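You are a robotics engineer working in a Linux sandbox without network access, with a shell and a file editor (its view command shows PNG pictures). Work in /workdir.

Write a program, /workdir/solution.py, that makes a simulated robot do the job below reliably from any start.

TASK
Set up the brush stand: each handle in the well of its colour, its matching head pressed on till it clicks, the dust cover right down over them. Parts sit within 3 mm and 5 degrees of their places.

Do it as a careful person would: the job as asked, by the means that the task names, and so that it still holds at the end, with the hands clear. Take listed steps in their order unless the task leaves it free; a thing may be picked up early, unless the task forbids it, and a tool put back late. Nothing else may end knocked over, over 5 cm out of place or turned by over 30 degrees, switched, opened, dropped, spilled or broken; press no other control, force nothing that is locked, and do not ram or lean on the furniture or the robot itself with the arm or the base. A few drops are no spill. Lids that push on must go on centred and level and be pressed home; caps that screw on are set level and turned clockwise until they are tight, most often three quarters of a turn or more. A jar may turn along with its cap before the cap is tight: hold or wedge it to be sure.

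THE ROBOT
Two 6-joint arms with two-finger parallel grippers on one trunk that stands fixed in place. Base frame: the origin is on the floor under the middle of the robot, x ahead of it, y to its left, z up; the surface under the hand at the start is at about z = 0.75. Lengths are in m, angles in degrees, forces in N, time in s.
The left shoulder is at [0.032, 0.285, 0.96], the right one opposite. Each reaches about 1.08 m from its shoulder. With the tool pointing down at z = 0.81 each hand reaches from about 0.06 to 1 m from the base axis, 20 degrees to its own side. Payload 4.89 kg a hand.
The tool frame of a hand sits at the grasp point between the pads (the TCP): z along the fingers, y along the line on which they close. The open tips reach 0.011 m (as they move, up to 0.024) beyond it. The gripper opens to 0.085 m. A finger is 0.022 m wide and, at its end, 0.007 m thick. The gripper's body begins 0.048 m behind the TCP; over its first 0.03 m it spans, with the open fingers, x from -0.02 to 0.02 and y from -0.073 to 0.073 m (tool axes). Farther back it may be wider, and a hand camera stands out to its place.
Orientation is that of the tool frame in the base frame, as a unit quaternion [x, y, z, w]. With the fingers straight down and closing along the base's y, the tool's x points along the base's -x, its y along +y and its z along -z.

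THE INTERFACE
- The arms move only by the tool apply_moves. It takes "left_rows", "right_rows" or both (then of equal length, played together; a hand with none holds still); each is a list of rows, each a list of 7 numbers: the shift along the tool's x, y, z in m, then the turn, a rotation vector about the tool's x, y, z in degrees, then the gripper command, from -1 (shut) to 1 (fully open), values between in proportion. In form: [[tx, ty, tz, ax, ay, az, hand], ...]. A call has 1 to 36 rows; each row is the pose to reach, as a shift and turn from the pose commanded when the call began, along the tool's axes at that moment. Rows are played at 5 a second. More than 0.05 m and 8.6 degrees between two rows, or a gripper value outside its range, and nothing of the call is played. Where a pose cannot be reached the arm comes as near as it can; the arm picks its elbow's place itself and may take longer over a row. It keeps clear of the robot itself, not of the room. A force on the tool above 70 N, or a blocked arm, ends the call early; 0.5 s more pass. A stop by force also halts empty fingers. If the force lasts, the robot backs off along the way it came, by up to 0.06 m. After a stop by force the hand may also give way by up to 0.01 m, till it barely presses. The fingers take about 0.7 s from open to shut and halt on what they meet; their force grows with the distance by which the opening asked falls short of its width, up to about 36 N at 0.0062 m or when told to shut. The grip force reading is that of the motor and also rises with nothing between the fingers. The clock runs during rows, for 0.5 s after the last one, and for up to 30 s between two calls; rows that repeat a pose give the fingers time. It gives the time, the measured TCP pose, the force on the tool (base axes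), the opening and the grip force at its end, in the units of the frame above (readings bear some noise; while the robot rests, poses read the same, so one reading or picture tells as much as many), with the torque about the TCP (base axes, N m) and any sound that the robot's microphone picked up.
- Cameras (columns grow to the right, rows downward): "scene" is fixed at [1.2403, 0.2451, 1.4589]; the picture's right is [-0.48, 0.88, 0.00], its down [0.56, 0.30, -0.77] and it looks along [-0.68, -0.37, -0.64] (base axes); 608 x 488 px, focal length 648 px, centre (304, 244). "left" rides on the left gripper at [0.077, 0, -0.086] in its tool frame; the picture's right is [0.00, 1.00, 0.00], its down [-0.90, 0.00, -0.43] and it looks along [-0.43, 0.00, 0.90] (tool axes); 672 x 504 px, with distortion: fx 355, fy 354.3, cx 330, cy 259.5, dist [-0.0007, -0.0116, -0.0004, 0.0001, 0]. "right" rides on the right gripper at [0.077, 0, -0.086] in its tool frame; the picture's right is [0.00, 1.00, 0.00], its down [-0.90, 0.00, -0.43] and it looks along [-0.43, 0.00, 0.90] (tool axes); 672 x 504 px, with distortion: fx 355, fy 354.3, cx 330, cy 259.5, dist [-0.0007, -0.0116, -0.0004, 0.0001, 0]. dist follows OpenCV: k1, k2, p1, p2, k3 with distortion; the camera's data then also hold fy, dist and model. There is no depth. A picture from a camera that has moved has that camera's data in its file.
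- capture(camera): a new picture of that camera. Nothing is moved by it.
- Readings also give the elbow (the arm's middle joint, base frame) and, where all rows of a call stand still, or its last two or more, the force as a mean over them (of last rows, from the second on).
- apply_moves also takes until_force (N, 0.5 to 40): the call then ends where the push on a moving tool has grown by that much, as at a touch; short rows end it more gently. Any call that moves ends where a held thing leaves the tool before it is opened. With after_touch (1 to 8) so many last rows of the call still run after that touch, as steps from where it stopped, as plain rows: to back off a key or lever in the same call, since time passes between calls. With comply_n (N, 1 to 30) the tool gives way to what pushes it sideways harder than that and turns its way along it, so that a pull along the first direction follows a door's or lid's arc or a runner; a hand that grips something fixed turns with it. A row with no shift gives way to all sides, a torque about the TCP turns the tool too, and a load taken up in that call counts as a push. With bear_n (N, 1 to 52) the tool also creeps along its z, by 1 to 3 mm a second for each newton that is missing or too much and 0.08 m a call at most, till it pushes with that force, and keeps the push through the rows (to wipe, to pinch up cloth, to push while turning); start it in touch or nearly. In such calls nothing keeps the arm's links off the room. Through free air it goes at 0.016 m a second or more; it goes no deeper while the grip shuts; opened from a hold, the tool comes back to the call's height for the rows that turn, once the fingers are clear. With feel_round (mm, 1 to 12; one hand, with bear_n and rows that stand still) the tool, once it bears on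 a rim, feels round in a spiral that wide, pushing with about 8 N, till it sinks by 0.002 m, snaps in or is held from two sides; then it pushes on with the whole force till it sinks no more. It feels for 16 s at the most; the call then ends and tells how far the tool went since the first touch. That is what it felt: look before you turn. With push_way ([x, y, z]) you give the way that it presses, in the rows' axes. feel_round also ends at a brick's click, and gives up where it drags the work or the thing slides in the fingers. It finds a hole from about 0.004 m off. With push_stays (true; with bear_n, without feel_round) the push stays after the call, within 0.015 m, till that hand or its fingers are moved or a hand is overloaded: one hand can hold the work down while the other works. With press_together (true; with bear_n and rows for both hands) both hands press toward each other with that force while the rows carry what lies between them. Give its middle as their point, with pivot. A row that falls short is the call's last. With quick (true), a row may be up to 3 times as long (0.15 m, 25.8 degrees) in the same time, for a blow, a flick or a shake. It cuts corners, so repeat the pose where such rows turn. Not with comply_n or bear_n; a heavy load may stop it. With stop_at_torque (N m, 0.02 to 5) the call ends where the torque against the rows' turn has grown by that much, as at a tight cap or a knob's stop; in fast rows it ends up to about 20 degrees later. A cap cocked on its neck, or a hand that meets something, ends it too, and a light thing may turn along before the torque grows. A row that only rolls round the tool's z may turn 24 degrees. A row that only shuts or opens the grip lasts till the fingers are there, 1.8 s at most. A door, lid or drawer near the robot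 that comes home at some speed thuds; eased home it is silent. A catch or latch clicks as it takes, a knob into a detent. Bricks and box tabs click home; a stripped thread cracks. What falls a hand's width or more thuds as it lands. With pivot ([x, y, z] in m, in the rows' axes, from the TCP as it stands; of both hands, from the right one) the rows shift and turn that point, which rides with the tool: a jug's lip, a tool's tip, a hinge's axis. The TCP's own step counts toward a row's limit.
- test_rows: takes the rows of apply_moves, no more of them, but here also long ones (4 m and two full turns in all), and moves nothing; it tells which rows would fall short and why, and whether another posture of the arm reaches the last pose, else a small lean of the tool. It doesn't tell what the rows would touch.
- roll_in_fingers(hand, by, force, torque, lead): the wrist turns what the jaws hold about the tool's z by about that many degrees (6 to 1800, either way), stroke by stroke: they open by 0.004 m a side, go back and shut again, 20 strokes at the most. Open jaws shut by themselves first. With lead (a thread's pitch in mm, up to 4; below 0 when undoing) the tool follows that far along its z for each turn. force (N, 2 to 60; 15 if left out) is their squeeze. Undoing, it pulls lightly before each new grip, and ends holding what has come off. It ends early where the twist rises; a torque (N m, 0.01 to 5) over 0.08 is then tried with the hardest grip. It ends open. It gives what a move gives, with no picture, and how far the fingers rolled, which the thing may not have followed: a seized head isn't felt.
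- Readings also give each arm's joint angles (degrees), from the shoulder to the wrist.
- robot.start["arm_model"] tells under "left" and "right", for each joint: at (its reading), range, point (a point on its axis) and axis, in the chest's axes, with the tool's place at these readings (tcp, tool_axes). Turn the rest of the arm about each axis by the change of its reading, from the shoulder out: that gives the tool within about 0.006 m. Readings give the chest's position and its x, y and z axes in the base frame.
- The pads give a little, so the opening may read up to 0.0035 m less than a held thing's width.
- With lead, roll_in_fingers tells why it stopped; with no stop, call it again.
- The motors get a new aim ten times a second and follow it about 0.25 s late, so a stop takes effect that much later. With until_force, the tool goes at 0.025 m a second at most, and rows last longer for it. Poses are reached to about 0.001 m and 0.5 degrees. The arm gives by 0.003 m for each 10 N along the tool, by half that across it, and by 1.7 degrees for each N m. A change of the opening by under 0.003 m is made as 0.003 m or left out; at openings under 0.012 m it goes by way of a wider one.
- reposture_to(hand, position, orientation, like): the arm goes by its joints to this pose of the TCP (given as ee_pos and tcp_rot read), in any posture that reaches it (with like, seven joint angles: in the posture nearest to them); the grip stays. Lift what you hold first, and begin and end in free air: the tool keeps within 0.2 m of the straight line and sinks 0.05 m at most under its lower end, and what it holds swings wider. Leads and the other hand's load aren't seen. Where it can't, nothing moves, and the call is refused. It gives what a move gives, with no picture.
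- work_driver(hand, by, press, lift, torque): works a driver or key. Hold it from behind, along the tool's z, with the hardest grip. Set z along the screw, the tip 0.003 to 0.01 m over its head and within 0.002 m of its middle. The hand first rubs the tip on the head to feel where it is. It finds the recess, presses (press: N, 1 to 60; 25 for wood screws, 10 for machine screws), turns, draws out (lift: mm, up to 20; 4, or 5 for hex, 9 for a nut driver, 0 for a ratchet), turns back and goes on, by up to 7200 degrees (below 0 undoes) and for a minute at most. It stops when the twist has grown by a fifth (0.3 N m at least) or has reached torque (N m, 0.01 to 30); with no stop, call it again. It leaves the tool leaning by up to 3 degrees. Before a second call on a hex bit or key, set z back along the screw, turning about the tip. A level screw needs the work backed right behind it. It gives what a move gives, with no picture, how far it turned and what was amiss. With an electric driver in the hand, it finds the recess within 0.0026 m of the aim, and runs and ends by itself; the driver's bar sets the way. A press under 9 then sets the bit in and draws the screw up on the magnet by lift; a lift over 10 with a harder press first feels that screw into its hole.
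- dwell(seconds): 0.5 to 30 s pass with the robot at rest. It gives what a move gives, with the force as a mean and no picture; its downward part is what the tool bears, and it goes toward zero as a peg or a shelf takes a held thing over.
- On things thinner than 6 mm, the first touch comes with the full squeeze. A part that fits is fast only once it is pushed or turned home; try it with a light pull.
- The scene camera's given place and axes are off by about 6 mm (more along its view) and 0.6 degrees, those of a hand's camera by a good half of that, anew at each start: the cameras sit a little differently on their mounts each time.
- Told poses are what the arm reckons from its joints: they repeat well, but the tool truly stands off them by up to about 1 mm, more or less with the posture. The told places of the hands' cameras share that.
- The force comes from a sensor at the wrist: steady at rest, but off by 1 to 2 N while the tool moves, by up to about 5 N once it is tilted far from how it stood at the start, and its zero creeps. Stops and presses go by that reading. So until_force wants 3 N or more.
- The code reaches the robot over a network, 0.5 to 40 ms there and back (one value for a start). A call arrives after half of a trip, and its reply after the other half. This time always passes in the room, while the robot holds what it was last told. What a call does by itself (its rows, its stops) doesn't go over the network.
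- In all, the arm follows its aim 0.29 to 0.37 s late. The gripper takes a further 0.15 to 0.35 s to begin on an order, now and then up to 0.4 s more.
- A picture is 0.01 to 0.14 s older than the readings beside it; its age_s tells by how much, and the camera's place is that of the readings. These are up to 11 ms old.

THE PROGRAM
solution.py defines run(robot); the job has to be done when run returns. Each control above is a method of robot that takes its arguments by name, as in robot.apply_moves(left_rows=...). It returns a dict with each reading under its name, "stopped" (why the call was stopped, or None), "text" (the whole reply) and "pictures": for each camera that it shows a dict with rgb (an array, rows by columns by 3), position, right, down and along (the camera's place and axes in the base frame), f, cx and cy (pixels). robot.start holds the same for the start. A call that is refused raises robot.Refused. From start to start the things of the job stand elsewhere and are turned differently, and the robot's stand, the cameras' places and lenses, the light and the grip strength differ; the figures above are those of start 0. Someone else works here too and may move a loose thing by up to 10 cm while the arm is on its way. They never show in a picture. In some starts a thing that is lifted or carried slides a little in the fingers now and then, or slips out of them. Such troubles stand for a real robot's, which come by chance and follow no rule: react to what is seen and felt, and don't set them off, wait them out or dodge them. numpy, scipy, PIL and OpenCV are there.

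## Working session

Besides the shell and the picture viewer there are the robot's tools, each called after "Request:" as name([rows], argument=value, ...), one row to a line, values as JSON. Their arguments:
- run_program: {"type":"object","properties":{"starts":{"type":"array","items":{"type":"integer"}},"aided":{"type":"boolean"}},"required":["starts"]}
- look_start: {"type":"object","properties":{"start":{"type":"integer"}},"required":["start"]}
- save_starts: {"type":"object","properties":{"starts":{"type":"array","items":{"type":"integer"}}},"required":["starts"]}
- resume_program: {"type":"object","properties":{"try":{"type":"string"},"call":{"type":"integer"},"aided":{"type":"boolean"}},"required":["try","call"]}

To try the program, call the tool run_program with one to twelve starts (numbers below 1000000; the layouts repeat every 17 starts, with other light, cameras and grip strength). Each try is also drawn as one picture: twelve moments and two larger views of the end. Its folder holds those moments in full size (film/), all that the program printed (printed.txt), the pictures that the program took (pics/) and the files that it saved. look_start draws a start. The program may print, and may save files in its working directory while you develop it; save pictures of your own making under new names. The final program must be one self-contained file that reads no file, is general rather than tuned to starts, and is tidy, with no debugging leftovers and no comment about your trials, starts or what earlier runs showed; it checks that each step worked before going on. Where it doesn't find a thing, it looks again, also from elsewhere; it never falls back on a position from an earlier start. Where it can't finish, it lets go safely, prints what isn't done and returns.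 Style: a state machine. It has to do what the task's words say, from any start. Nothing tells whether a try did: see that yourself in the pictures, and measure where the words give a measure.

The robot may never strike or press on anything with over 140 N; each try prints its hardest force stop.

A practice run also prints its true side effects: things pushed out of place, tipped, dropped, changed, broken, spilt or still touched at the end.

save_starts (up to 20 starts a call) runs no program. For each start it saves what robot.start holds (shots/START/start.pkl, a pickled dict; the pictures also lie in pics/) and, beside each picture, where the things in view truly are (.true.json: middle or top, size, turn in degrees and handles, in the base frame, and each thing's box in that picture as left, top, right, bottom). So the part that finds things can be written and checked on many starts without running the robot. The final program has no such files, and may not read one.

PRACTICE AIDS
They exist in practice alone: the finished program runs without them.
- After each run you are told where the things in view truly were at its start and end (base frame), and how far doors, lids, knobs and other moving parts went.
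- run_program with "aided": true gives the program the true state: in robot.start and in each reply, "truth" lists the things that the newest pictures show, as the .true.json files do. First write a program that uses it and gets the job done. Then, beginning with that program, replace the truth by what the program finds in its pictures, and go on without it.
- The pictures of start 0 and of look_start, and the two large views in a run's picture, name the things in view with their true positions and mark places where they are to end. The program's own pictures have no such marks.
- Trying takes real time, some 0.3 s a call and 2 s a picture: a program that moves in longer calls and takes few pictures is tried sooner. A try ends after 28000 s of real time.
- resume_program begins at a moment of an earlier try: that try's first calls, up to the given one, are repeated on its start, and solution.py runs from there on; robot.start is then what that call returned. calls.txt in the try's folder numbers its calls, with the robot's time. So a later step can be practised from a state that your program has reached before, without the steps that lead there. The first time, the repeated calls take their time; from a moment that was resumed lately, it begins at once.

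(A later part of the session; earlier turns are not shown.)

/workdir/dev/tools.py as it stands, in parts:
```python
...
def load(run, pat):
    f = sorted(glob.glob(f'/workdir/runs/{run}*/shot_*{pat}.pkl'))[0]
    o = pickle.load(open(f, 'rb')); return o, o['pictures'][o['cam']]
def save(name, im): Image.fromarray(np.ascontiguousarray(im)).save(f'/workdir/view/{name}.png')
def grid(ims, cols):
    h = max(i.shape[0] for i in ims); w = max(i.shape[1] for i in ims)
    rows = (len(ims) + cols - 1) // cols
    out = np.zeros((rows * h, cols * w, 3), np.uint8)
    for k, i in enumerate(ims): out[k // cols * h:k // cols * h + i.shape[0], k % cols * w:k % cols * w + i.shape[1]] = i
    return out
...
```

View /workdir/view/g1.png

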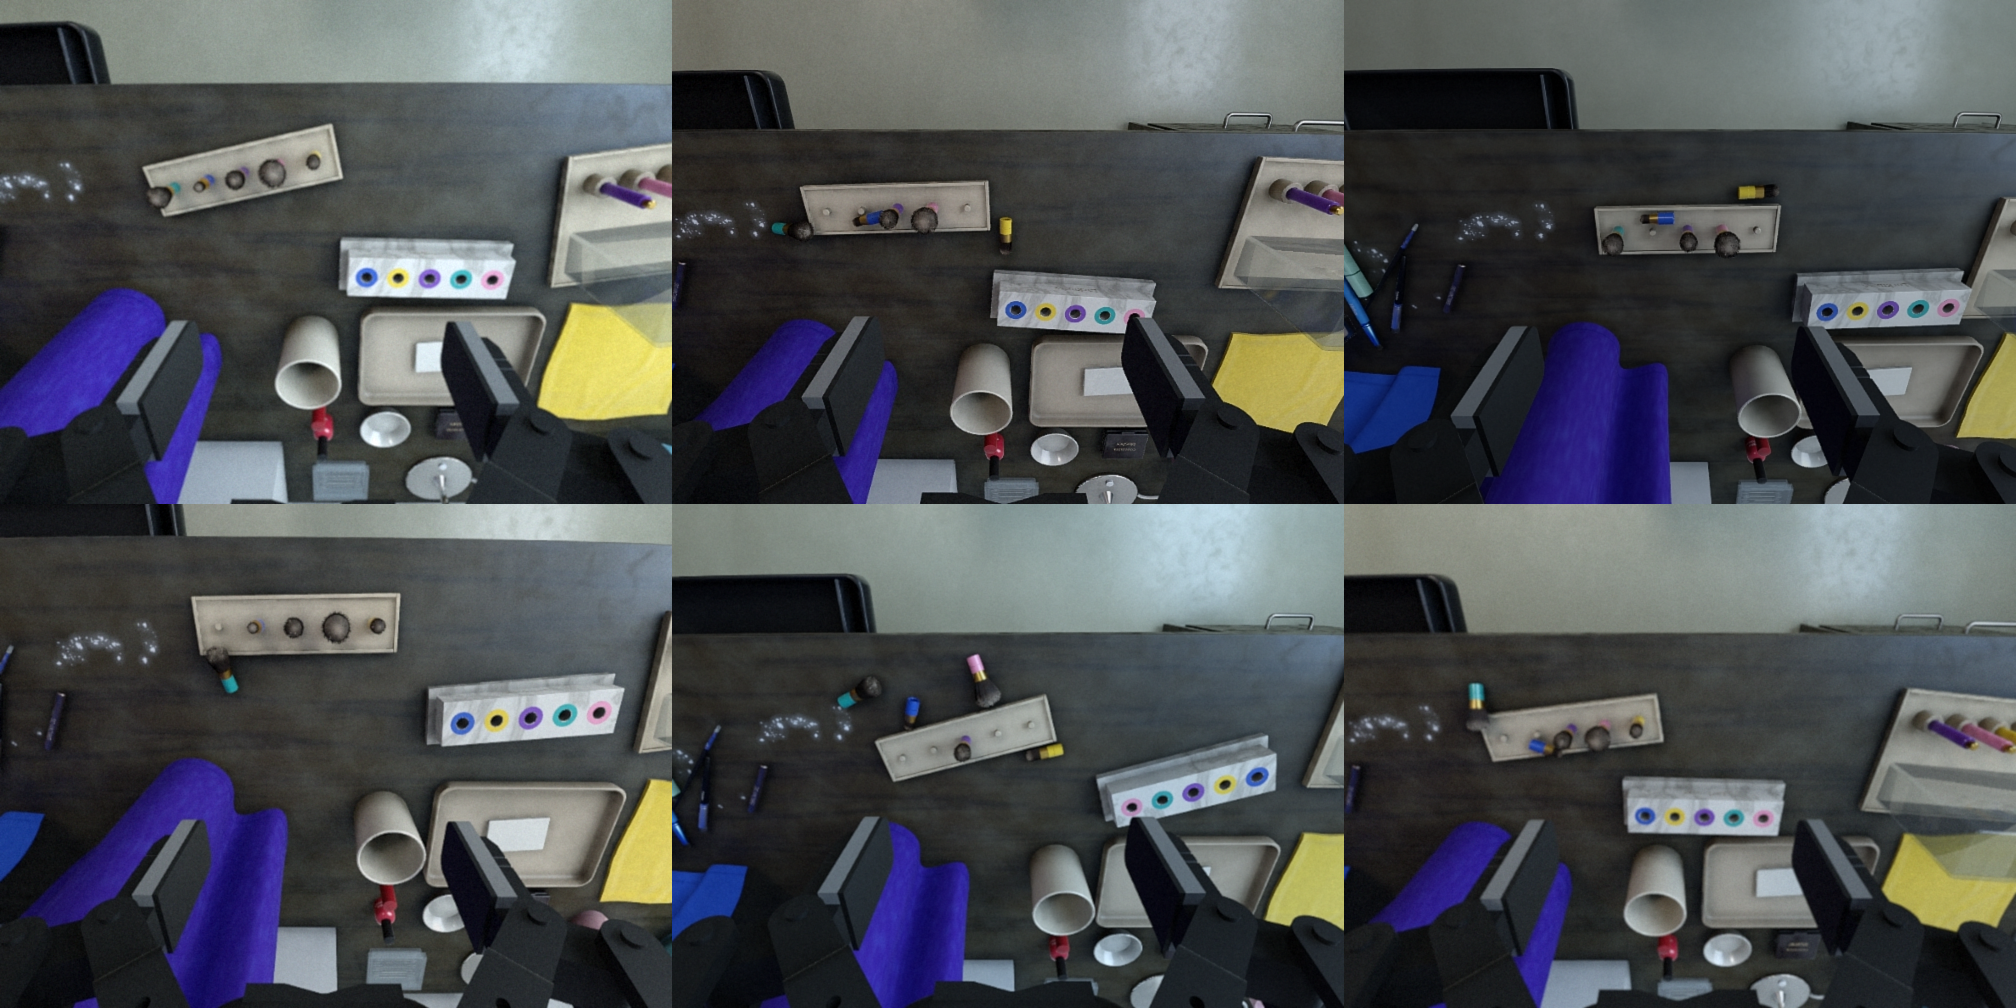

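View /workdir/view/g2.png

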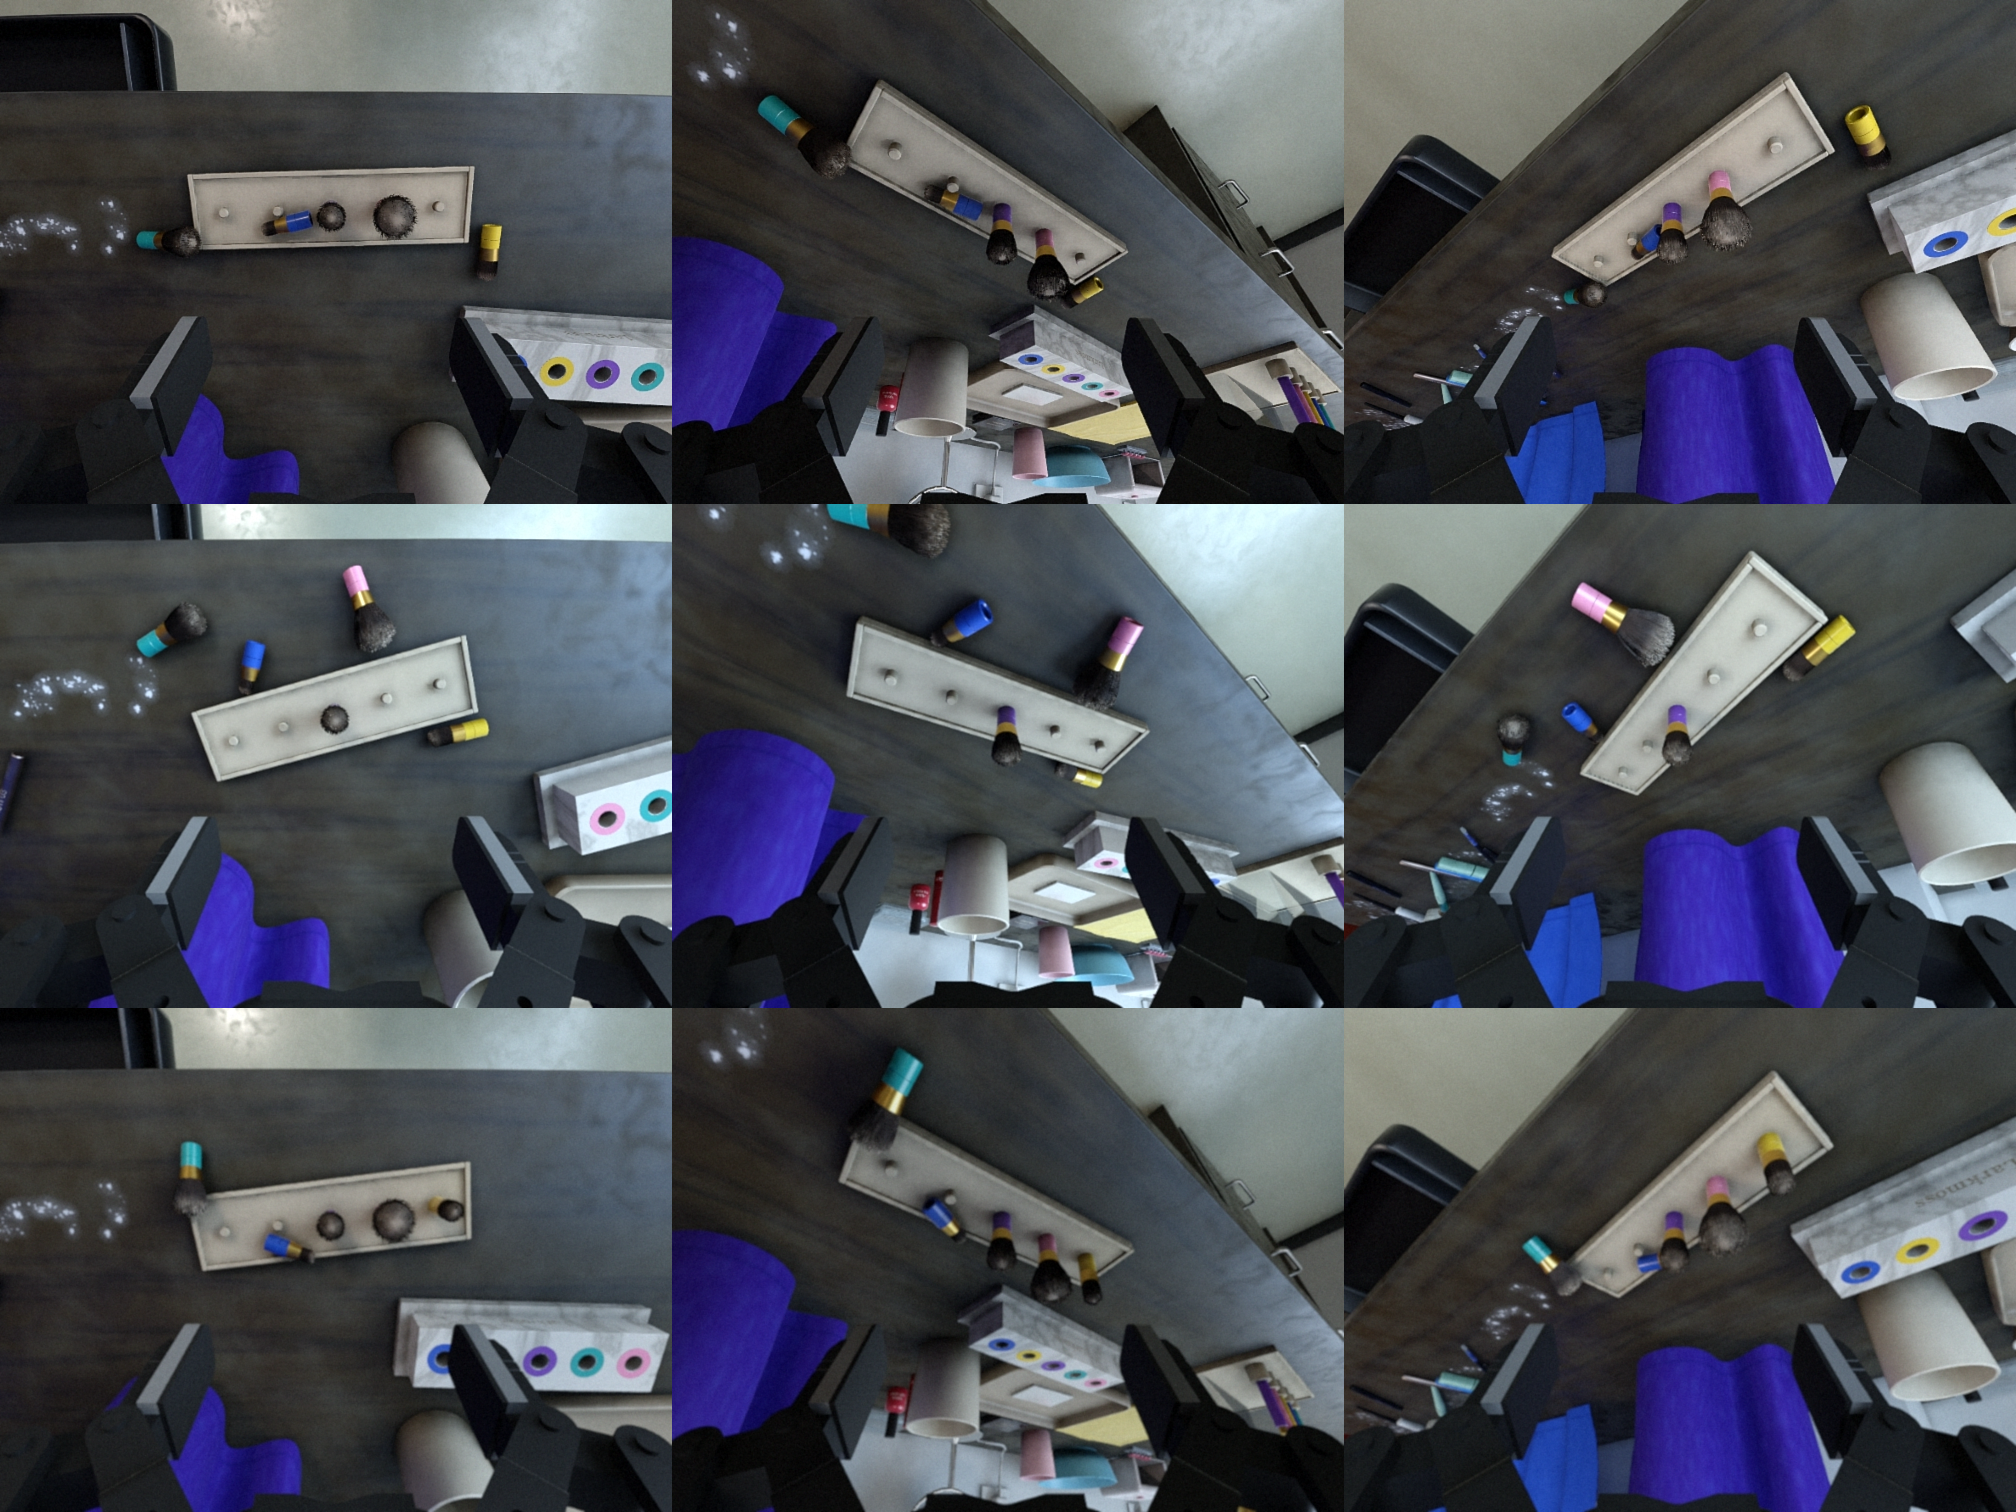

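```bash
cd /workdir/dev; cat > p10_head.py <<'E'
"""Set up the brush stand: handles into their wells, heads onto the handles, the cover over them."""
import itertools
from dataclasses import dataclass

import cv2
import numpy as np
from scipy.optimize import least_squares, linear_sum_assignment
from scipy.spatial.transform import Rotation as Rot

UP = np.array([0.0, 0.0, 1.0])
TABLE_Z = 0.75

# Colours (hue in degrees) and sizes (m) of the things of the job.
HUES = {"blue": 223.0, "yellow": 53.0, "purple": 265.0, "teal": 182.0, "pink": 328.0, "gold": 39.0}
COLOURS = ("blue", "yellow", "purple", "teal", "pink")
STAND_HEIGHT, WELL_PITCH, WELL_DEPTH, RING_RADIUS = 0.042, 0.038, 0.030, 0.0134
BLOCK_SIZE, FLANGE_SIZE = (0.196, 0.052), (0.214, 0.070)
BOARD_FLOOR, BOARD_SIZE, BOARD_HEIGHT, PEG_PITCH = 0.008, (0.216, 0.060), 0.016, 0.042
COVER_SIZE, COVER_HEIGHT, KNOB_RADIUS, KNOB_HEIGHT = (0.204, 0.060), 0.148, 0.012, 0.022


@dataclass(frozen=True)
class Shape:
    """A turned part: a coloured body, then a gold piece, then (on a head) the bristles."""
    kind: str
    colour: str
    radius: float
    body_end: float
    gold_end: float
    gold_radius: float
    length: float
    tuft_radius: float = 0.0

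    def __str__(self):
        return f"{self.colour} {self.kind}"


HANDLES = {colour: Shape("handle", colour, 0.0065, 0.0778, 0.087, 0.004, 0.087) for colour in COLOURS}
HEADS = {colour: Shape("head", colour, 0.007, 0.018, 0.0285, ferrule, length, tuft)
         for colour, ferrule, length, tuft in [
             ("blue", 0.0053, 0.041, 0.0052), ("yellow", 0.007, 0.047, 0.0075), ("purple", 0.0078, 0.049, 0.0105),
             ("teal", 0.0082, 0.055, 0.0125), ("pink", 0.0082, 0.060, 0.0155)]}


# ---------------------------------------------------------------- geometry

def unit(v):
    v = np.asarray(v, float)
    return v / np.maximum(np.linalg.norm(v, axis=-1, keepdims=True), 1e-12)


def dot(a, b):
    return np.sum(a * b, axis=-1, keepdims=True)


def heading(degrees):
    angle = np.radians(degrees)
    return np.stack([np.cos(angle), np.sin(angle), np.zeros_like(angle)], axis=-1)


def azimuth(v):
    return float(np.degrees(np.arctan2(v[1], v[0])))


def wrap(degrees, period=360.0):
    return (degrees + period / 2) % period - period / 2


def angle_between(a, b):
    return float(np.degrees(np.arccos(np.clip(unit(a) @ unit(b), -1, 1))))


def turn(axis, degrees):
    return Rot.from_rotvec(unit(axis) * np.radians(degrees)).as_matrix()


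def frame_along(axis):
    """Axes whose third is the given one and whose first points as far down as it can."""
    side = unit(np.cross(UP, axis)) if abs(axis[2]) < 0.999 else unit(np.cross(axis, [1.0, 0.0, 0.0]))
    return np.column_stack([np.cross(side, axis), side, axis])


@dataclass
class Rod:
    """A handle or a head in space: the middle of its lower end and the way from there to its tip."""
    shape: Shape
    base: np.ndarray
    axis: np.ndarray

    def at(self, s):
        return self.base + np.multiply.outer(s, self.axis)

    @property
    def upright(self):
        return self.axis[2] > 0.9

    def carried(self, position, rotation):
        """From a tool's axes into the base frame."""
        return Rod(self.shape, position + rotation @ self.base, rotation @ self.axis)

    def relative(self, position, rotation):
        """From the base frame into a tool's axes."""
        return Rod(self.shape, rotation.T @ (self.base - position), rotation.T @ self.axis)


@dataclass
class Slab:
    """Something oblong that stands level: the middle of its top and the way of its long side."""
    centre: np.ndarray
    yaw: float

    def at(self, along, across=0.0, up=0.0):
        return (self.centre + np.multiply.outer(along, heading(self.yaw))
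                + np.multiply.outer(across, heading(self.yaw + 90)) + np.multiply.outer(up, UP))


@dataclass
class Stand(Slab):
    colours: tuple = ()

    def wells(self):
        return self.at(WELL_PITCH * np.arange(-2, 3))

    def well(self, colour):
        return self.wells()[self.colours.index(colour)]
E
cat > p30_vision.py <<'E'


# ---------------------------------------------------------------- pictures

class Camera:
    """A hand camera: its mount in the tool frame and its white balance."""

    def __init__(self, picture, position, rotation):
        axes = np.stack([picture["right"], picture["down"], picture["along"]], axis=1)
        self.told_place = rotation.T @ (picture["position"] - position)
        self.told_axes = rotation.T @ axes
        self.correction = np.zeros(6)
        self.gain = np.ones(3, np.float32)

    def mount(self):
        tilt = Rot.from_rotvec(self.correction[3:]).as_matrix()
        return self.told_place + self.correction[:3], tilt @ self.told_axes


class View:
    """A picture together with the tool pose that it was taken from."""

    def __init__(self, picture, camera, position, rotation, opening):
        self.camera, self.position, self.rotation, self.opening = camera, position, rotation, opening
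        self.rgb = picture["rgb"]
        self.focal = np.array([picture["f"], picture.get("fy", picture["f"])], float)
        self.centre = np.array([picture["cx"], picture["cy"]], float)
        self.dist = np.array(picture.get("dist", np.zeros(5)), float)
        self.maps = {}
        self.place_camera()

    def place_camera(self):
        place, axes = self.camera.mount()
        self.eye, self.axes = self.position + self.rotation @ place, self.rotation @ axes

    def project(self, points):
        local = (np.asarray(points, float) - self.eye) @ self.axes
        depth = np.maximum(local[..., 2], 1e-3)
        x, y = np.clip(local[..., 0] / depth, -1.5, 1.5), np.clip(local[..., 1] / depth, -1.5, 1.5)
        k1, k2, p1, p2, k3 = self.dist
        r2 = x * x + y * y
        radial = 1 + r2 * (k1 + r2 * (k2 + r2 * k3))
        bent = np.stack([x * radial + 2 * p1 * x * y + p2 * (r2 + 2 * x * x),
                         y * radial + p1 * (r2 + 2 * y * y) + 2 * p2 * x * y], axis=-1)
        return bent * self.focal + self.centre

    def rays(self, pixels):
        bent = (np.asarray(pixels, float).reshape(-1, 1, 2) - self.centre) / self.focal
        flat = cv2.undistortPoints(bent, np.eye(3), self.dist).reshape(-1, 2)
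        return unit(np.column_stack([flat, np.ones(len(flat))]) @ self.axes.T)

    def at_height(self, pixels, z):
        rays = self.rays(pixels)
        return self.eye + rays * ((z - self.eye[2]) / np.minimum(rays[:, 2], -1e-3))[:, None]

    def cached(self, name, make):
        if name not in self.maps:
            self.maps[name] = np.asarray(make(), np.float32)
        return self.maps[name]

    def hsv(self):
        def make():
            smooth = cv2.GaussianBlur(self.rgb.astype(np.float32) * self.camera.gain / 255, (0, 0), 0.7)
            return cv2.cvtColor(smooth, cv2.COLOR_RGB2HSV)
        return cv2.split(self.cached("hsv", make))

    def hue_gate(self, colour):
        width = {"yellow": 8.0, "gold": 9.0, "pink": 30.0}.get(colour, 19.0)
        return self.cached(("gate", colour), lambda: np.exp(-(wrap(self.hsv()[0] - HUES[colour]) / width) ** 4))

    def strength(self, colour):
        """How strongly each pixel shows the colour: its chroma, gated by hue."""
        return self.cached(("strength", colour), lambda: self.hsv()[1] * self.hsv()[2] * self.hue_gate(colour))

    def mask(self, colour):
        """From 0 to 1: whether each pixel is of the colour."""
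        def make():
            _, sat, val = self.hsv()
            least = {"pink": 0.13, "gold": 0.25}.get(colour, 0.3)
            return self.hue_gate(colour) * ramp(sat, least, 1.4 * least) * ramp(sat * val, 0.035, 0.07)
        return self.cached(("mask", colour), make)

    def free(self):
        """1 where the camera's own fingers do not hide the room."""
        def make():
            free = np.zeros(self.rgb.shape[:2], np.uint8)
            free[4:-4, 4:-4] = 1
            for corners in finger_corners(self.opening):
                outline = cv2.convexHull(self.project(self.position + corners @ self.rotation.T).astype(np.int32))
                cv2.fillConvexPoly(free, outline, 0)
            return free
        return self.cached("free", make)

    def blobs(self, colour, least_area):
        count, _, stats, centres = cv2.connectedComponentsWithStats((self.mask(colour) > 0.5).astype(np.uint8))
        return [(centres[k], stats[k, cv2.CC_STAT_AREA]) for k in range(1, count)
                if stats[k, cv2.CC_STAT_AREA] >= least_area]


def ramp(x, low, high):
    return np.clip((x - low) / (high - low), 0, 1)


def sample(image, pixels):
    """The image's values at pixels (any shape), 0 outside."""
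    flat = np.asarray(pixels, np.float32).reshape(-1, 2)
    padded = np.concatenate([flat, np.zeros((-len(flat) % 512, 2), np.float32)]).reshape(-1, 512, 2)
    values = cv2.remap(image, padded, None, cv2.INTER_LINEAR, borderMode=cv2.BORDER_CONSTANT)
    return values.reshape(-1, *image.shape[2:])[:len(flat)].reshape(np.shape(pixels)[:-1] + image.shape[2:])


def outline_normals(view, points, tangents, outward):
    """Pixels of points on an outline and its normals there, turned to the side of the outward ways."""
    pixels = view.project(points)
    along = view.project(points + 1e-4 * tangents) - pixels
    normals = unit(np.stack([along[:, 1], -along[:, 0]], axis=1))
    return pixels, normals * np.sign(dot(normals, view.project(points + 1e-4 * outward) - pixels))


def find_edges(image, pixels, normals, reach):
    """Along each outward normal: the pixel where the image falls most steeply, and that fall."""
    steps = np.arange(-reach - 1.5, reach + 1.51, 0.5)
    profile = sample(image, pixels[:, None] + normals[:, None] * steps[:, None])
    fall = profile[:, :-4] - profile[:, 4:]
    best = np.argmax(fall[:, 1:-1], axis=1) + 1
    rows = np.arange(len(best))
    a, b, c = fall[rows, best - 1], fall[rows, best], fall[rows, best + 1]
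    shift = np.clip(0.5 * (a - c) / np.minimum(a - 2 * b + c, -1e-6), -0.5, 0.5)
    edges = pixels + normals * (steps[best + 2] + 0.5 * shift)[:, None]
    return edges, np.where((b >= a) & (b >= c), b, 0.0)


class Plan:
    """A level plane around a point as a grid, to search pictures for flat patterns of known size."""
    STEP = 0.002

    def __init__(self, middle, half_width):
        ticks = np.arange(-half_width, half_width, self.STEP)
        x, y = np.meshgrid(ticks, ticks)
        self.points = np.stack([x, y, np.zeros_like(x)], axis=-1) + middle

    def of(self, view, image):
        return sample(image, view.project(self.points))

    def best(self, image, offsets, weights, yaws):
        """Where and how turned the weighted sum of the image at the offsets (along, across) is greatest."""
        pad = int(np.abs(offsets).max() * 1.5 / self.STEP) + 2
        padded, size = np.pad(image, pad), len(image)
        found = (-np.inf, None, None)
        for yaw in yaws:
            shifts = np.round(offsets @ np.stack([heading(yaw), heading(yaw + 90)]) / self.STEP).astype(int) + pad
            total = sum(w * padded[y:y + size, x:x + size] for (x, y, _), w in zip(shifts, weights))
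            row, column = np.unravel_index(np.argmax(total), total.shape)
            if total[row, column] > found[0]:
                found = (float(total[row, column]), self.points[row, column].copy(), float(yaw))
        return found
E
cat > p35_stand.py <<'E'


# ---------------------------------------------------------------- finding the stand

RING = heading(np.arange(0.0, 360.0, 11.25))


def find_stand(view, top_z):
    """The row of five coloured rings on a light ground, anywhere in the picture."""
    plan = Plan(view.at_height(view.centre - [0, 50], top_z)[0], 0.36)
    radius = np.hypot(*np.mgrid[-9:10, -9:10]) * Plan.STEP
    band, around = ((radius > low) & (radius < high) for low, high in [(0.008, 0.0125), (0.0155, 0.0185)])
    band, around = (k.astype(np.float32) / k.sum() for k in (band, around))
    _, sat, val = view.hsv()
    ground = cv2.filter2D(plan.of(view, ramp(val, 0.25, 0.4) * (1 - ramp(sat, 0.2, 0.35))), -1, around)
    rings = []
    for colour in COLOURS:
        mask = plan.of(view, view.mask(colour))
        rings.append(np.maximum(cv2.filter2D(mask, -1, band) - cv2.filter2D(mask, -1, around), 0) * ground)
    offsets = np.column_stack([WELL_PITCH * np.arange(-2, 3), np.zeros(5)])
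    _, centre, yaw = plan.best(np.max(rings, axis=0), offsets, np.ones(5), np.arange(0, 180, 1.5))
    stand = Stand(centre, yaw)
    cells = (stand.wells() - plan.points[0, 0])[:, :2] / Plan.STEP
    table = np.array([sample(ring.astype(np.float32), cells) for ring in rings]).T
    wells, colours = linear_sum_assignment(-table)
    if np.sort(table[wells, colours])[1] < 0.25:
        return None
    stand.colours = tuple(COLOURS[k] for k in colours)
    return stand


def ring_edges(view, centre, colour, reach):
    """The points of a ring's outer edge that the picture shows clearly: ways out, pixels and normals."""
    pixels, normals = outline_normals(view, centre + RING_RADIUS * RING, np.cross(UP, RING), RING)
    edges, fall = find_edges(view.strength(colour), pixels, normals, reach)
    good = (fall > max(0.5 * np.percentile(fall, 80), 0.02)) & (sample(view.free(), pixels) > 0.99)
    return RING[good], edges[good], normals[good]


def ring_misfit(view, centre, found, radius=RING_RADIUS):
    ways, edges, normals = found
    return dot(view.project(centre + radius * ways) - edges, normals)[:, 0]


def fit_stand(view, stand):
    """The stand, moved so that its rings lie on those in the picture; None where they are not there."""
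    def posed(x):
        return Stand(np.array([x[0], x[1], stand.centre[2]]), x[2], stand.colours)

    def misfit(x):
        return np.concatenate([ring_misfit(view, well, ring, x[3]) for well, ring in zip(posed(x).wells(), found)])

    x = np.array([*stand.centre[:2], stand.yaw, RING_RADIUS])
    for reach in (6, 3, 2):
        found = [ring_edges(view, well, colour, reach) for well, colour in zip(posed(x).wells(), stand.colours)]
        if sum(len(ring[0]) >= 10 for ring in found) < 2:
            return None
        x = least_squares(misfit, x, loss="cauchy", f_scale=reach / 6, x_scale=[1e-3, 1e-3, 1, 1e-3]).x
    close = np.abs(misfit(x)) < 1.0
    return posed(x) if close.sum() >= 35 and close.mean() > 0.6 and abs(x[3] - RING_RADIUS) < 0.0015 else None


def ring_centres(view, stand):
    """The pixel of the middle of each ring that is seen whole, by the well's number."""
    centres = {}
    for k, (well, colour) in enumerate(zip(stand.wells(), stand.colours)):
        x = np.array([*well[:2], RING_RADIUS])
        for reach in (4, 2):
            found = ring_edges(view, np.array([*x[:2], well[2]]), colour, reach)
            if len(found[0]) < 27:
                break
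            fit = least_squares(lambda x: ring_misfit(view, np.array([*x[:2], well[2]]), found, x[2]), x,
                                loss="soft_l1", f_scale=0.3)
            x = fit.x
        else:
            if np.sqrt(np.mean(fit.fun ** 2)) < 0.5:
                centres[k] = view.project([*x[:2], well[2]])
    return centres


def balance_white(view, stand):
    """Set the camera's gains so that the stand's top is grey."""
    along, across = np.meshgrid(np.linspace(-0.09, 0.09, 40), [-0.021, -0.018, 0.018, 0.021])
    pixels = view.project(stand.at(along.ravel(), across.ravel()))
    white = np.median(sample(view.rgb.astype(np.float32), pixels[sample(view.free(), pixels) > 0.99]), axis=0)
    view.camera.gain = (white.mean() / white).astype(np.float32)
    view.maps.clear()


def calibrate(camera, sightings, stand):
    """Find the camera's mount and the stand from ring centres seen from several sides; None if they disagree."""
    def misfit(x):
        camera.correction = x[:6]
        wells, errors = Stand(x[6:9], x[9]).wells(), []
        for view, centres in sightings:
            view.place_camera()
            errors += [view.project(wells[k]) - pixel for k, pixel in centres.items()]
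        return np.concatenate(errors + [x[:3] * 75, x[3:6] * 40])

    start = np.concatenate([camera.correction, stand.centre, [stand.yaw]])
    fit = least_squares(misfit, start, x_scale=[1e-3] * 9 + [1])
    if np.sqrt(np.mean(misfit(fit.x)[:-6] ** 2)) > 0.8:
        misfit(start)
        return None
    return Stand(fit.x[6:9], fit.x[9], stand.colours)
E
cat > p20_robot.py <<'E'


# ---------------------------------------------------------------- the robot's build

def finger_boxes(opening):
    """Both fingers as boxes (lowest and highest corner) in the tool frame."""
    half = opening / 2
    back = 0.013 * (opening / 0.085) ** 2.5
    one = [((-0.011, half, -0.014 - back), (0.011, half + 0.0075, 0.024 - back)),
           ((-0.007, half, -0.014 - back), (0.007, half + 0.014, 0.017 - back)),
           ((-0.014, half + 0.002, -0.035 - back), (0.014, half + 0.030, -0.014 - back)),
           ((-0.020, 0.010, -0.085), (0.020, 0.070, -0.040))]
    boxes = np.array(one)
    return np.concatenate([boxes, boxes * [1, -1, 1]])


def box_corners(box):
    return np.array(list(itertools.product(*np.transpose(box))))


def finger_corners(opening):
    return [box_corners(box) for box in finger_boxes(opening)]
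E
cat > lib.py <<'E'
import sys, glob, pickle, time
from tools import load, save, grid, zoom
import numpy as np
np.set_printoptions(suppress=True, linewidth=200, precision=2)
for f in sorted(glob.glob('/workdir/dev/p[0-9][0-9]_*.py')): exec(compile(open(f).read(), f, 'exec'), globals())
def views(run, hand):
    out={}; cam=None
    for f in sorted(glob.glob(f'/workdir/runs/{run}/shot*_{hand}_*.pkl')):
        o=pickle.load(open(f,'rb')); p=o['pictures'][hand]; P=np.array(o[hand+'_ee_pos']); R=Rot.from_quat(o[hand+'_tcp_rot']).as_matrix()
        cam=cam or Camera(p,P,R); out[o['tag']]=View(p,cam,P,R,o[hand+'_gripper_width'])
    return out
def truth(run):
    by={}
    for t in pickle.load(open(f'/workdir/runs/{run}/truth.pkl','rb')): by.setdefault(t['name'],[]).append(t)
    return by
NAMES=dict(pink='powder',teal='blusher',purple='contour',yellow='blending',blue='shader')
def calibrated(run,hand):
    V=views(run,hand); S=[]; 
    for t,v in V.items():
        if 'stand' not in t: continue
        s=find_stand(v,.792)
        if s and not S: balance_white(v,s)
        s=s and fit_stand(v,s)
        if s is None: continue
        if S and s.colours!=st.colours: s=Stand(s.centre,s.yaw+180,s.colours[::-1])
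        st=s; S.append((v,ring_centres(v,s)))
    st=calibrate(v.camera,S,st)
    for v in V.values(): v.place_camera()
    return V,st
def show(v,gamma=0.7): return np.clip(255*(v.rgb*v.camera.gain/255.)**gamma,0,255).astype(np.uint8)
E
cat > t_stand.py <<'E'
from lib import *
for r in [0,2,6,8,11,16]:
    run=f'004_start{r}'; T=truth(run); s=T['brush stand'][0]; c=np.array(s['centre'])+[0,0,.021]
    for hand in ['right','left']:
        V,st=calibrated(run,hand)
        print(r,hand,'err',(st.centre-c)*1e3,round(wrap(st.yaw-s['yaw'],180),2),st.colours[0],V[list(V)[0]].camera.gain, V[list(V)[0]].camera.correction[:3]*1e3)
        out=[]
        for t,v in V.items():
            t0=time.time(); f=find_stand(v,st.centre[2]); g=f and fit_stand(v,f); h=fit_stand(v,st)
            out.append(f"{t}:"+('-' if f is None else 'x' if g is None else '%.1f'%(np.linalg.norm(g.centre-st.centre)*1e3))+'/'+('-' if h is None else '%.1f'%(np.linalg.norm(h.centre-st.centre)*1e3)))
        print('    ',' '.join(out), round(time.time()-t0,2))
E
python3 t_stand.py
```

```text
0 right err [ 0.2  -0.37  0.44] -0.29 blue [1.06 0.99 0.96] [ 4.7   3.23 -2.38]
     surveyR:0.6/0.6 heads_a:37.6/0.4 heads_b:-/0.6 heads_c:-/1.0 stand_a:0.0/0.0 stand_b:0.0/0.0 stand_c:0.1/0.1 stand_d:0.1/0.1 stand_e:0.1/0.1 0.18
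0 left err [ 0.34 -0.31  1.43] -0.55 blue [1.06 0.99 0.95] [-2.86 -1.68  1.81]
     surveyL:38.0/0.4 cover_a:0.7/0.7 cover_b:1.7/1.7 handles_a:1.9/1.9 handles_b:-/3.6 lstand_a:0.0/0.0 lstand_b:0.0/0.0 0.15
2 right err [-0.22 -0.37 -0.62] -0.16 blue [1.04 1.   0.96] [ 1.4  -0.62 -2.15]
     surveyR:0.8/0.8 heads_a:-/1.1 heads_b:1.3/1.3 heads_c:-/0.2 stand_a:0.1/0.1 stand_b:0.1/0.1 stand_c:0.2/0.2 stand_d:0.2/0.2 stand_e:0.2/0.2 0.16
2 left err [-3.25 -7.2   3.02] -0.34 blue [1.02 1.   0.98] [-0. -0. -0.]
     surveyL:-/4.3 cover_a:-/3.1 cover_b:7.3/7.3 handles_a:-/1.8 handles_b:-/8.0 lstand_a:0.0/0.0 0.17
6 right err [ 0.61 -0.16 -0.22] 0.13 blue [1.07 1.   0.95] [3.61 1.45 3.95]
     surveyR:0.8/0.8 heads_a:-/0.6 heads_b:-/1.0 heads_c:-/- stand_a:0.1/0.1 stand_b:0.1/0.1 stand_c:0.0/0.0 stand_d:0.2/0.2 stand_e:0.1/0.1 0.16
6 left err [-0.26  1.44 -3.88] 0.04 blue [1.09 0.99 0.93] [-0.75 -1.98  1.08]
     surveyL:2.1/2.1 cover_a:1.9/1.9 cover_b:1.1/1.1 handles_a:0.4/0.4 handles_b:-/0.3 lstand_a:0.0/0.0 lstand_b:0.0/0.0 0.16
8 right err [ 0.33 -0.28  0.2 ] -0.15 blue [1.03 1.   0.98] [ 6.98  2.11 -9.42]
     surveyR:2.0/2.0 heads_a:-/1.6 heads_b:-/3.4 heads_c:-/- stand_a:0.1/0.0 stand_b:0.0/0.0 stand_c:0.0/0.0 stand_d:0.6/0.6 stand_e:0.0/0.0 0.17
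8 left err [-0.51  1.69  0.12] 0.02 blue [1.03 0.99 0.97] [-0.22  1.24 -0.39]
     surveyL:1.8/1.8 cover_a:2.7/2.7 cover_b:2.9/2.9 handles_a:-/1.8 handles_b:3.2/3.6 lstand_a:0.0/0.0 lstand_b:0.0/0.0 0.16
11 right err [-0.28 -0.12 -0.97] -0.37 pink [1.1  0.99 0.92] [ 2.06 -0.51 -4.76]
     surveyR:0.3/0.3 heads_a:-/0.4 heads_b:-/- heads_c:-/- stand_a:0.0/0.0 stand_b:0.2/0.2 stand_c:0.1/0.1 stand_d:0.1/0.1 stand_e:0.3/0.3 0.18
11 left err [ 0.3  -1.13  3.01] -0.4 pink [1.04 1.   0.97] [ 3.2  -1.64 -0.75]
     surveyL:1.5/1.5 cover_a:1.3/1.3 cover_b:1.4/1.4 handles_a:-/1.2 handles_b:-/2.2 lstand_a:0.0/0.0 lstand_b:0.0/0.0 0.17
16 right err [-0.15 -0.17 -0.52] 0.46 blue [1.07 1.   0.94] [ 3.34 -3.03 -4.16]
     surveyR:0.8/0.8 heads_a:1.0/0.9 heads_b:0.9/0.9 heads_c:-/0.7 stand_a:0.1/0.1 stand_b:0.1/0.1 stand_c:0.1/0.1 stand_d:0.1/0.1 stand_e:0.1/0.1 0.16
16 left err [-1.19 -1.33 -1.47] 0.13 blue [1.01 1.01 0.98] [ 0.  0. -0.]
     surveyL:-/2.3 cover_a:-/2.7 cover_b:2.5/2.5 handles_a:-/2.6 handles_b:-/4.2 lstand_a:0.0/0.0 0.17
```

```bash
cd /workdir/dev; cat > p40_rods.py <<'E'


# ---------------------------------------------------------------- finding handles and heads

def facing(eye, bases, axes, s):
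    """For rods seen from the eye: the way across them toward the eye, the way to their side, and how side-on."""
    sight = unit(eye - bases - s * axes)
    side = np.cross(axes, sight)
    side_on = np.linalg.norm(side, axis=-1)
    side = unit(side)
    return np.cross(side, axes), side, side_on


def behind_tuft(eye, points, shape, bases, axes):
    """Whether a head's own bristles stand between the eye and the points."""
    if not shape.tuft_radius:
        return np.zeros(points.shape[:-1], bool)
    way, to_tuft = unit(eye - points), bases + axes * (shape.length - shape.tuft_radius) - points
    return (dot(way, to_tuft)[..., 0] > 0) & (np.linalg.norm(np.cross(way, to_tuft), axis=-1) < shape.tuft_radius)


def likeness(views, shape, bases, axes):
    """For each supposed place of a rod, how well the pictures show it there: up to 1."""
    bases, axes, r, end = bases[:, None], axes[:, None], shape.radius, shape.body_end
    first = 0.002 if shape.kind == "head" else 0.038
    body = [(s, angle, r) for s in np.linspace(first, end - 0.002, 4) for angle in (-45, 0, 45)]
    gold = [(s, angle, min(r, shape.gold_radius)) for s in (end + 0.003, end + 0.007) for angle in (-25, 25)]
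    beside = [(s, angle, r + 0.003) for s in np.linspace(first, end, 4) for angle in (-90, 90)]
    beside += [(end + 0.009, -90, r + 0.003), (end + 0.009, 90, r + 0.003)]
    s, angle, radius = np.array(body + gold + beside).T[..., None]
    groups = np.split(np.arange(len(s)), np.cumsum([len(body), len(gold)]))
    scores, weights = [], []
    for view in views:
        toward, side, side_on = facing(view.eye, bases, axes, end / 2)
        points = bases + s * axes + radius * (np.cos(np.radians(angle)) * toward + np.sin(np.radians(angle)) * side)
        pixels = view.project(points)
        seen = (sample(view.free(), pixels) > 0.99) & ~behind_tuft(view.eye, points, shape, bases, axes)
        colour, metal = sample(view.mask(shape.colour), pixels), sample(view.mask("gold"), pixels)
        on, golden, off = [(values * seen)[:, k].sum(axis=1) / np.maximum(seen[:, k].sum(axis=1), 1)
                           for values, k in zip([colour, metal - colour, colour], groups)]
        scores.append(on * (0.7 + 0.3 * golden) - 0.7 * off)
        weights.append(seen[:, groups[0]].mean(axis=1) * ramp(side_on[:, 0], 0.25, 0.7))
    weights = np.array(weights) * (0.4 + np.clip(scores, 0, 1))
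    return (np.array(scores) * weights).sum(axis=0) / np.maximum(weights.sum(axis=0), 1.2)


def resting_guesses(view, pixel, shape, table_z):
    """Ways in which a rod may stand or lie, given the pixel of the middle of its coloured body."""
    bases, axes = [], []
    if shape.kind == "head":
        standing, lying = [(0.008, 0.008)], itertools.product((0.008, 0.016), (0, 15), range(0, 360, 20))
    else:
        standing = itertools.product((0.008, 0.012), (0.045, 0.052, 0.06))
        lying = itertools.product((0.007, 0.016, 0.028), (-15, 0, 15), range(0, 360, 10))
    for floor, middle in standing:
        bases.append(view.at_height(pixel, table_z + floor + middle)[0] - middle * UP)
        axes.append(UP)
    for height, rise, yaw in lying:
        axes.append(heading(yaw) * np.cos(np.radians(rise)) + UP * np.sin(np.radians(rise)))
        bases.append(view.at_height(pixel, table_z + height)[0] - axes[-1] * shape.body_end / 2)
    return np.array(bases), np.array(axes)


def polish(views, rod, spread=0.003):
    """The most alike place of a rod near the given one, and its likeness."""
    random, shape, half = np.random.default_rng(0), rod.shape, rod.shape.body_end / 2
    middle, axis = rod.at(half), rod.axis
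    for sigma in spread * 0.7 ** np.arange(6):
        middles = middle + random.normal(0, sigma, (120, 3))
        axes = unit(axis + random.normal(0, sigma / (half + 0.015), (120, 3)))
        middles[0], axes[0] = middle, axis
        best = np.argsort(likeness(views, shape, middles - half * axes, axes))[-8:]
        middle, axis = middles[best].mean(axis=0), unit(axes[best].mean(axis=0))
    rod = Rod(shape, middle - half * axis, axis)
    return rod, float(likeness(views, shape, rod.base[None], axis[None])[0])


def search_rod(views, shape, table_z):
    """The best match for a rod anywhere in the pictures, or None."""
    seeds = []
    for view in views:
        for pixel, area in view.blobs(shape.colour, 15):
            distance = np.linalg.norm(view.at_height(pixel, table_z + 0.01)[0] - view.eye)
            full = 2 * shape.radius * (shape.body_end + shape.radius) * (view.focal[0] / distance) ** 2
            if distance < 0.7 and 0.1 < area / full < 3.5:
                bases, axes = resting_guesses(view, pixel, shape, table_z)
                scores = likeness(views, shape, bases, axes)
                for kind in (axes[:, 2] == 1, axes[:, 2] < 1):
                    best = np.argmax(np.where(kind, scores, -1))
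                    seeds.append((scores[best], Rod(shape, bases[best], axes[best])))
    seeds.sort(key=lambda seed: -seed[0])
    found = [polish(views, rod) for score, rod in seeds[:5] if score > 0.15]
    rod, score = max(found, key=lambda pair: pair[1], default=(None, 0.0))
    return rod if score > 0.55 else None


def rod_outline(view, rod, first):
    """The outline of a rod's coloured body (from s = first on) and of a head's gold piece.

    Gives the points, their tangents and outward ways, and for each 0 (side), 1 (end) or 2 (gold)."""
    shape, r = rod.shape, rod.shape.radius
    toward, side, side_on = facing(view.eye, rod.base, rod.axis, (first + shape.body_end) / 2)
    lean = r / max(np.linalg.norm(np.cross(view.eye - rod.base, rod.axis)), 2 * r)
    pieces = []
    sides = [(np.linspace(first + 0.0015, shape.body_end - 0.0015, 12), np.full(12, r), 0)]
    if shape.kind == "head":
        s = np.linspace(shape.body_end + 0.002, shape.gold_end - 0.002, 5)
        sides.append((s, np.interp(s, [shape.body_end, shape.gold_end], [r, shape.gold_radius]), 2))
    for (s, radius, label), sign in itertools.product(sides, (-1, 1)):
        out = unit(sign * side + lean * toward)
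        pieces += [(p, rod.axis, out, label) for p in rod.at(s) + radius[:, None] * out]
    for s, way in [(0.0, -1), (shape.body_end, 1)][first > 0:]:
        face_shows = (view.eye - rod.at(s)) @ rod.axis * way > 0 and (way < 0 or shape.kind == "handle")
        for angle in np.radians(np.linspace(-60, 60, 9)):
            out = np.cos(angle) * toward * (-1 if face_shows else 1) + np.sin(angle) * side
            pieces.append((rod.at(s) + r * out, np.cross(rod.axis, out), way * rod.axis, 1))
    points, tangents, outward, labels = map(np.array, zip(*pieces))
    seen = ~behind_tuft(view.eye, points, shape, rod.base, rod.axis) & (side_on > 0.3)
    return points[seen], tangents[seen], outward[seen], labels[seen]


def rod_edges(view, rod, first, reach):
    """Points of the rod's outline that the picture shows clearly: in the rod's axes, as pixels, normals, weights."""
    points, tangents, outward, labels = rod_outline(view, rod, first)
    if len(points) < 6:
        return None
    pixels, normals = outline_normals(view, points, tangents, outward)
    edges, fall = find_edges(view.strength(rod.shape.colour), pixels, normals, reach)
    gold = labels == 2
    if gold.any():
        edges[gold], fall[gold] = find_edges(view.strength("gold"), pixels[gold], normals[gold], reach)
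    inner = sample(view.mask(rod.shape.colour), edges - 2 * normals)
    good = (fall > 0.025) & (gold | (inner > 0.5)) & (sample(view.free(), pixels) > 0.99)
    local = (points - rod.base) @ frame_along(rod.axis)
    return local[good], edges[good], normals[good], np.where(gold, 0.4, 1.0)[good]


def fit_rod(views, rod, first=0.0, slack=(0.01, 0.01, 0.01, 1.0, 1.0)):
    """Move a rod so that its outline lies on the pictures' edges; slack is the doubt in its place and lean.

    Gives the rod and how far its middle may be off by this fit, or None where the edges are not there."""
    half, origin = (first + rod.shape.body_end) / 2, rod
    origin_frame = frame_along(rod.axis)

    def posed(x):
        axis = unit(origin.axis + origin_frame[:, :2] @ x[3:])
        return Rod(origin.shape, origin.at(half) + origin_frame @ x[:3] - half * axis, axis)

    def misfit(x):
        moved = posed(x)
        frame = Rot.from_rotvec(np.cross(rod.axis, moved.axis)).as_matrix() @ frame_along(rod.axis)
        return np.concatenate([weights * dot(view.project(moved.base + local @ frame.T) - edges, normals)[:, 0]
                               for view, (local, edges, normals, weights) in found] + [0.5 * x / slack])

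    x = np.zeros(5)
    for reach in (5, 3, 2):
        found = [(view, edges) for view in views if (edges := rod_edges(view, rod, first, reach))]
        if sum(len(edges[0]) for _, edges in found) < 15:
            return None
        fit = least_squares(misfit, x, loss="cauchy", f_scale=reach / 4, x_scale=[1e-3] * 3 + [0.03] * 2)
        x, rod = fit.x, posed(fit.x)
    if np.mean(np.abs(fit.fun) < 1.0) < 0.6:
        return None
    return rod, 1.5 * float(np.sqrt(np.linalg.eigvalsh(np.linalg.inv(fit.jac.T @ fit.jac)[:3, :3])[-1]))
E
cat > t_rods.py <<'E'
from lib import *
def draw(v,rod,first=0,k=4,w=40):
    c=v.project(rod.at(rod.shape.length/2)); M=np.array([[k,0,k*(w-c[0])],[0,k,k*(w-c[1])]],float)
    im=cv2.warpAffine(show(v),M,(2*w*k,2*w*k),flags=cv2.INTER_CUBIC)
    P=rod_outline(v,rod,first)[0]
    if len(P):
        for p in v.project(P): cv2.circle(im,tuple(np.round(M@[*p,1]).astype(int).tolist()),1,(255,0,0),-1)
    return im
if __name__=='__main__':
  ims=[]
  for r in [0,2,6,8,11,16]:
    run=f'004_start{r}'; T=truth(run); V,st=calibrated(run,'right'); W=[V[t] for t in ['heads_a','heads_b','heads_c']]
    for c in COLOURS:
        t=T[NAMES[c]+' brush head'][0]; t0=time.time()
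        rod=search_rod(W,HEADS[c],.75)
        if rod is None: print(r,c,'NOT FOUND'); continue
        sc=likeness(W,rod.shape,rod.base[None],rod.axis[None])[0]
        f=fit_rod(W,rod)
        if f is None: print(r,c,'NO FIT',sc); continue
        g,sd=f
        print(r,c.ljust(6),'like %.2f'%sc,'err',(g.at(g.shape.length/2)-t['centre'])*1e3,'base z %.4f'%g.base[2],'tilt %.1f / %d'%(angle_between(g.axis,UP),t['tilt']),'az %.0f'%azimuth(g.axis),'moved %.1f %.1f'%(np.linalg.norm(g.at(.009)-rod.at(.009))*1e3,angle_between(g.axis,rod.axis)),'sd %.2f'%(sd*1e3),'t %.1f'%(time.time()-t0))
        if r in(2,16): ims+=[draw(v,g,k=3) for v in W]
  save('g1',grid(ims,6))
E
python3 t_rods.py
```

```text
0 blue   like 0.92 err [-1.03 -0.27  1.2 ] base z 0.7588 tilt 6.8 / 0 az -158 moved 1.4 4.6 sd 1.35 t 0.4
0 yellow NOT FOUND
0 purple like 0.76 err [-2.39 -0.92  0.63] base z 0.7586 tilt 11.1 / 0 az -140 moved 2.1 8.4 sd 1.25 t 0.2
0 teal   like 0.85 err [-1.62  0.36  0.44] base z 0.7581 tilt 6.6 / 0 az 177 moved 2.7 4.1 sd 1.20 t 0.2
0 pink   like 0.82 err [-1.83 -1.34 -0.02] base z 0.7581 tilt 4.9 / 0 az -152 moved 0.7 1.6 sd 1.28 t 0.2
2 blue   like 0.91 err [-0.37 -1.11 -0.78] base z 0.7639 tilt 89.0 / 95 az -81 moved 1.1 3.8 sd 0.78 t 0.3
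2 yellow like 0.75 err [-0.05 -0.19 -0.49] base z 0.7562 tilt 89.2 / 89 az -0 moved 2.1 8.8 sd 0.65 t 0.2
2 purple like 0.82 err [-0.97  0.17 -0.59] base z 0.7571 tilt 6.6 / 0 az -170 moved 1.6 1.9 sd 1.25 t 0.2
2 teal   like 0.87 err [-1.61 -0.23 -0.54] base z 0.7559 tilt 69.8 / 69 az 97 moved 1.5 5.0 sd 0.87 t 0.2
2 pink   like 0.87 err [-1.52 -0.89 -0.97] base z 0.7572 tilt 5.7 / 0 az -144 moved 0.6 1.0 sd 1.04 t 0.2
6 blue   like 0.98 err [ 0.33 -0.05 -0.2 ] base z 0.7652 tilt 91.2 / 95 az -88 moved 0.9 7.7 sd 0.63 t 0.3
6 yellow like 0.85 err [-0.16 -0.13  0.31] base z 0.7552 tilt 84.8 / 89 az 94 moved 2.1 8.2 sd 0.57 t 0.2
6 purple like 0.87 err [-0.08  0.2  -0.63] base z 0.7570 tilt 5.3 / 0 az -166 moved 1.4 1.9 sd 1.08 t 0.2
6 teal   like 0.94 err [-1.36  1.02  0.59] base z 0.7582 tilt 4.3 / 0 az 147 moved 1.3 1.3 sd 1.22 t 0.2
6 pink   like 0.95 err [-1.37 -0.5  -0.72] base z 0.7574 tilt 4.8 / 0 az -149 moved 0.4 1.1 sd 0.98 t 0.2
8 blue   like 0.92 err [-1.36 -1.44  1.68] base z 0.7593 tilt 6.5 / 0 az -145 moved 0.8 8.7 sd 1.04 t 0.3
8 yellow NOT FOUND
8 purple like 0.73 err [-0.59 -1.58 -0.35] base z 0.7573 tilt 6.1 / 0 az -162 moved 1.5 2.7 sd 1.28 t 0.2
8 teal   like 0.90 err [ 0.05 -1.01  0.42] base z 0.7569 tilt 67.4 / 67 az -169 moved 1.4 1.4 sd 0.81 t 0.2
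8 pink   like 0.87 err [-0.2  -0.57 -1.33] base z 0.7567 tilt 3.4 / 0 az 152 moved 1.6 3.2 sd 0.78 t 0.2
11 blue   like 0.92 err [-0.28 -0.04 -0.67] base z 0.7575 tilt 93.3 / 95 az -17 moved 1.4 12.0 sd 0.36 t 0.3
11 yellow like 0.87 err [-0.18  0.29 -0.86] base z 0.7560 tilt 89.6 / 89 az -76 moved 1.0 5.8 sd 0.65 t 0.2
11 purple like 0.78 err [-1.38 -0.34 -1.49] base z 0.7562 tilt 7.9 / 0 az -137 moved 2.1 1.7 sd 1.18 t 0.2
11 teal   like 0.83 err [-0.43  0.69  0.03] base z 0.7558 tilt 81.0 / 83 az 118 moved 6.9 16.2 sd 0.66 t 0.2
11 pink   like 0.98 err [-0.65  0.1  -0.08] base z 0.7556 tilt 77.8 / 79 az 21 moved 1.7 5.4 sd 0.37 t 0.2
16 blue   like 0.90 err [-0.6   1.09  0.63] base z 0.7624 tilt 78.1 / 87 az 77 moved 0.4 1.7 sd 0.95 t 0.3
16 yellow NOT FOUND
16 purple like 0.71 err [-0.26 -0.05 -1.19] base z 0.7567 tilt 9.9 / 0 az -138 moved 3.7 4.1 sd 1.25 t 0.2
16 teal   like 0.97 err [0.14 1.02 0.54] base z 0.7553 tilt 63.5 / 66 az 3 moved 2.3 16.3 sd 0.39 t 0.2
16 pink   like 0.78 err [-2.99 -3.37  1.17] base z 0.7598 tilt 11.4 / 0 az -128 moved 1.1 4.8 sd 1.20 t 0.2
```

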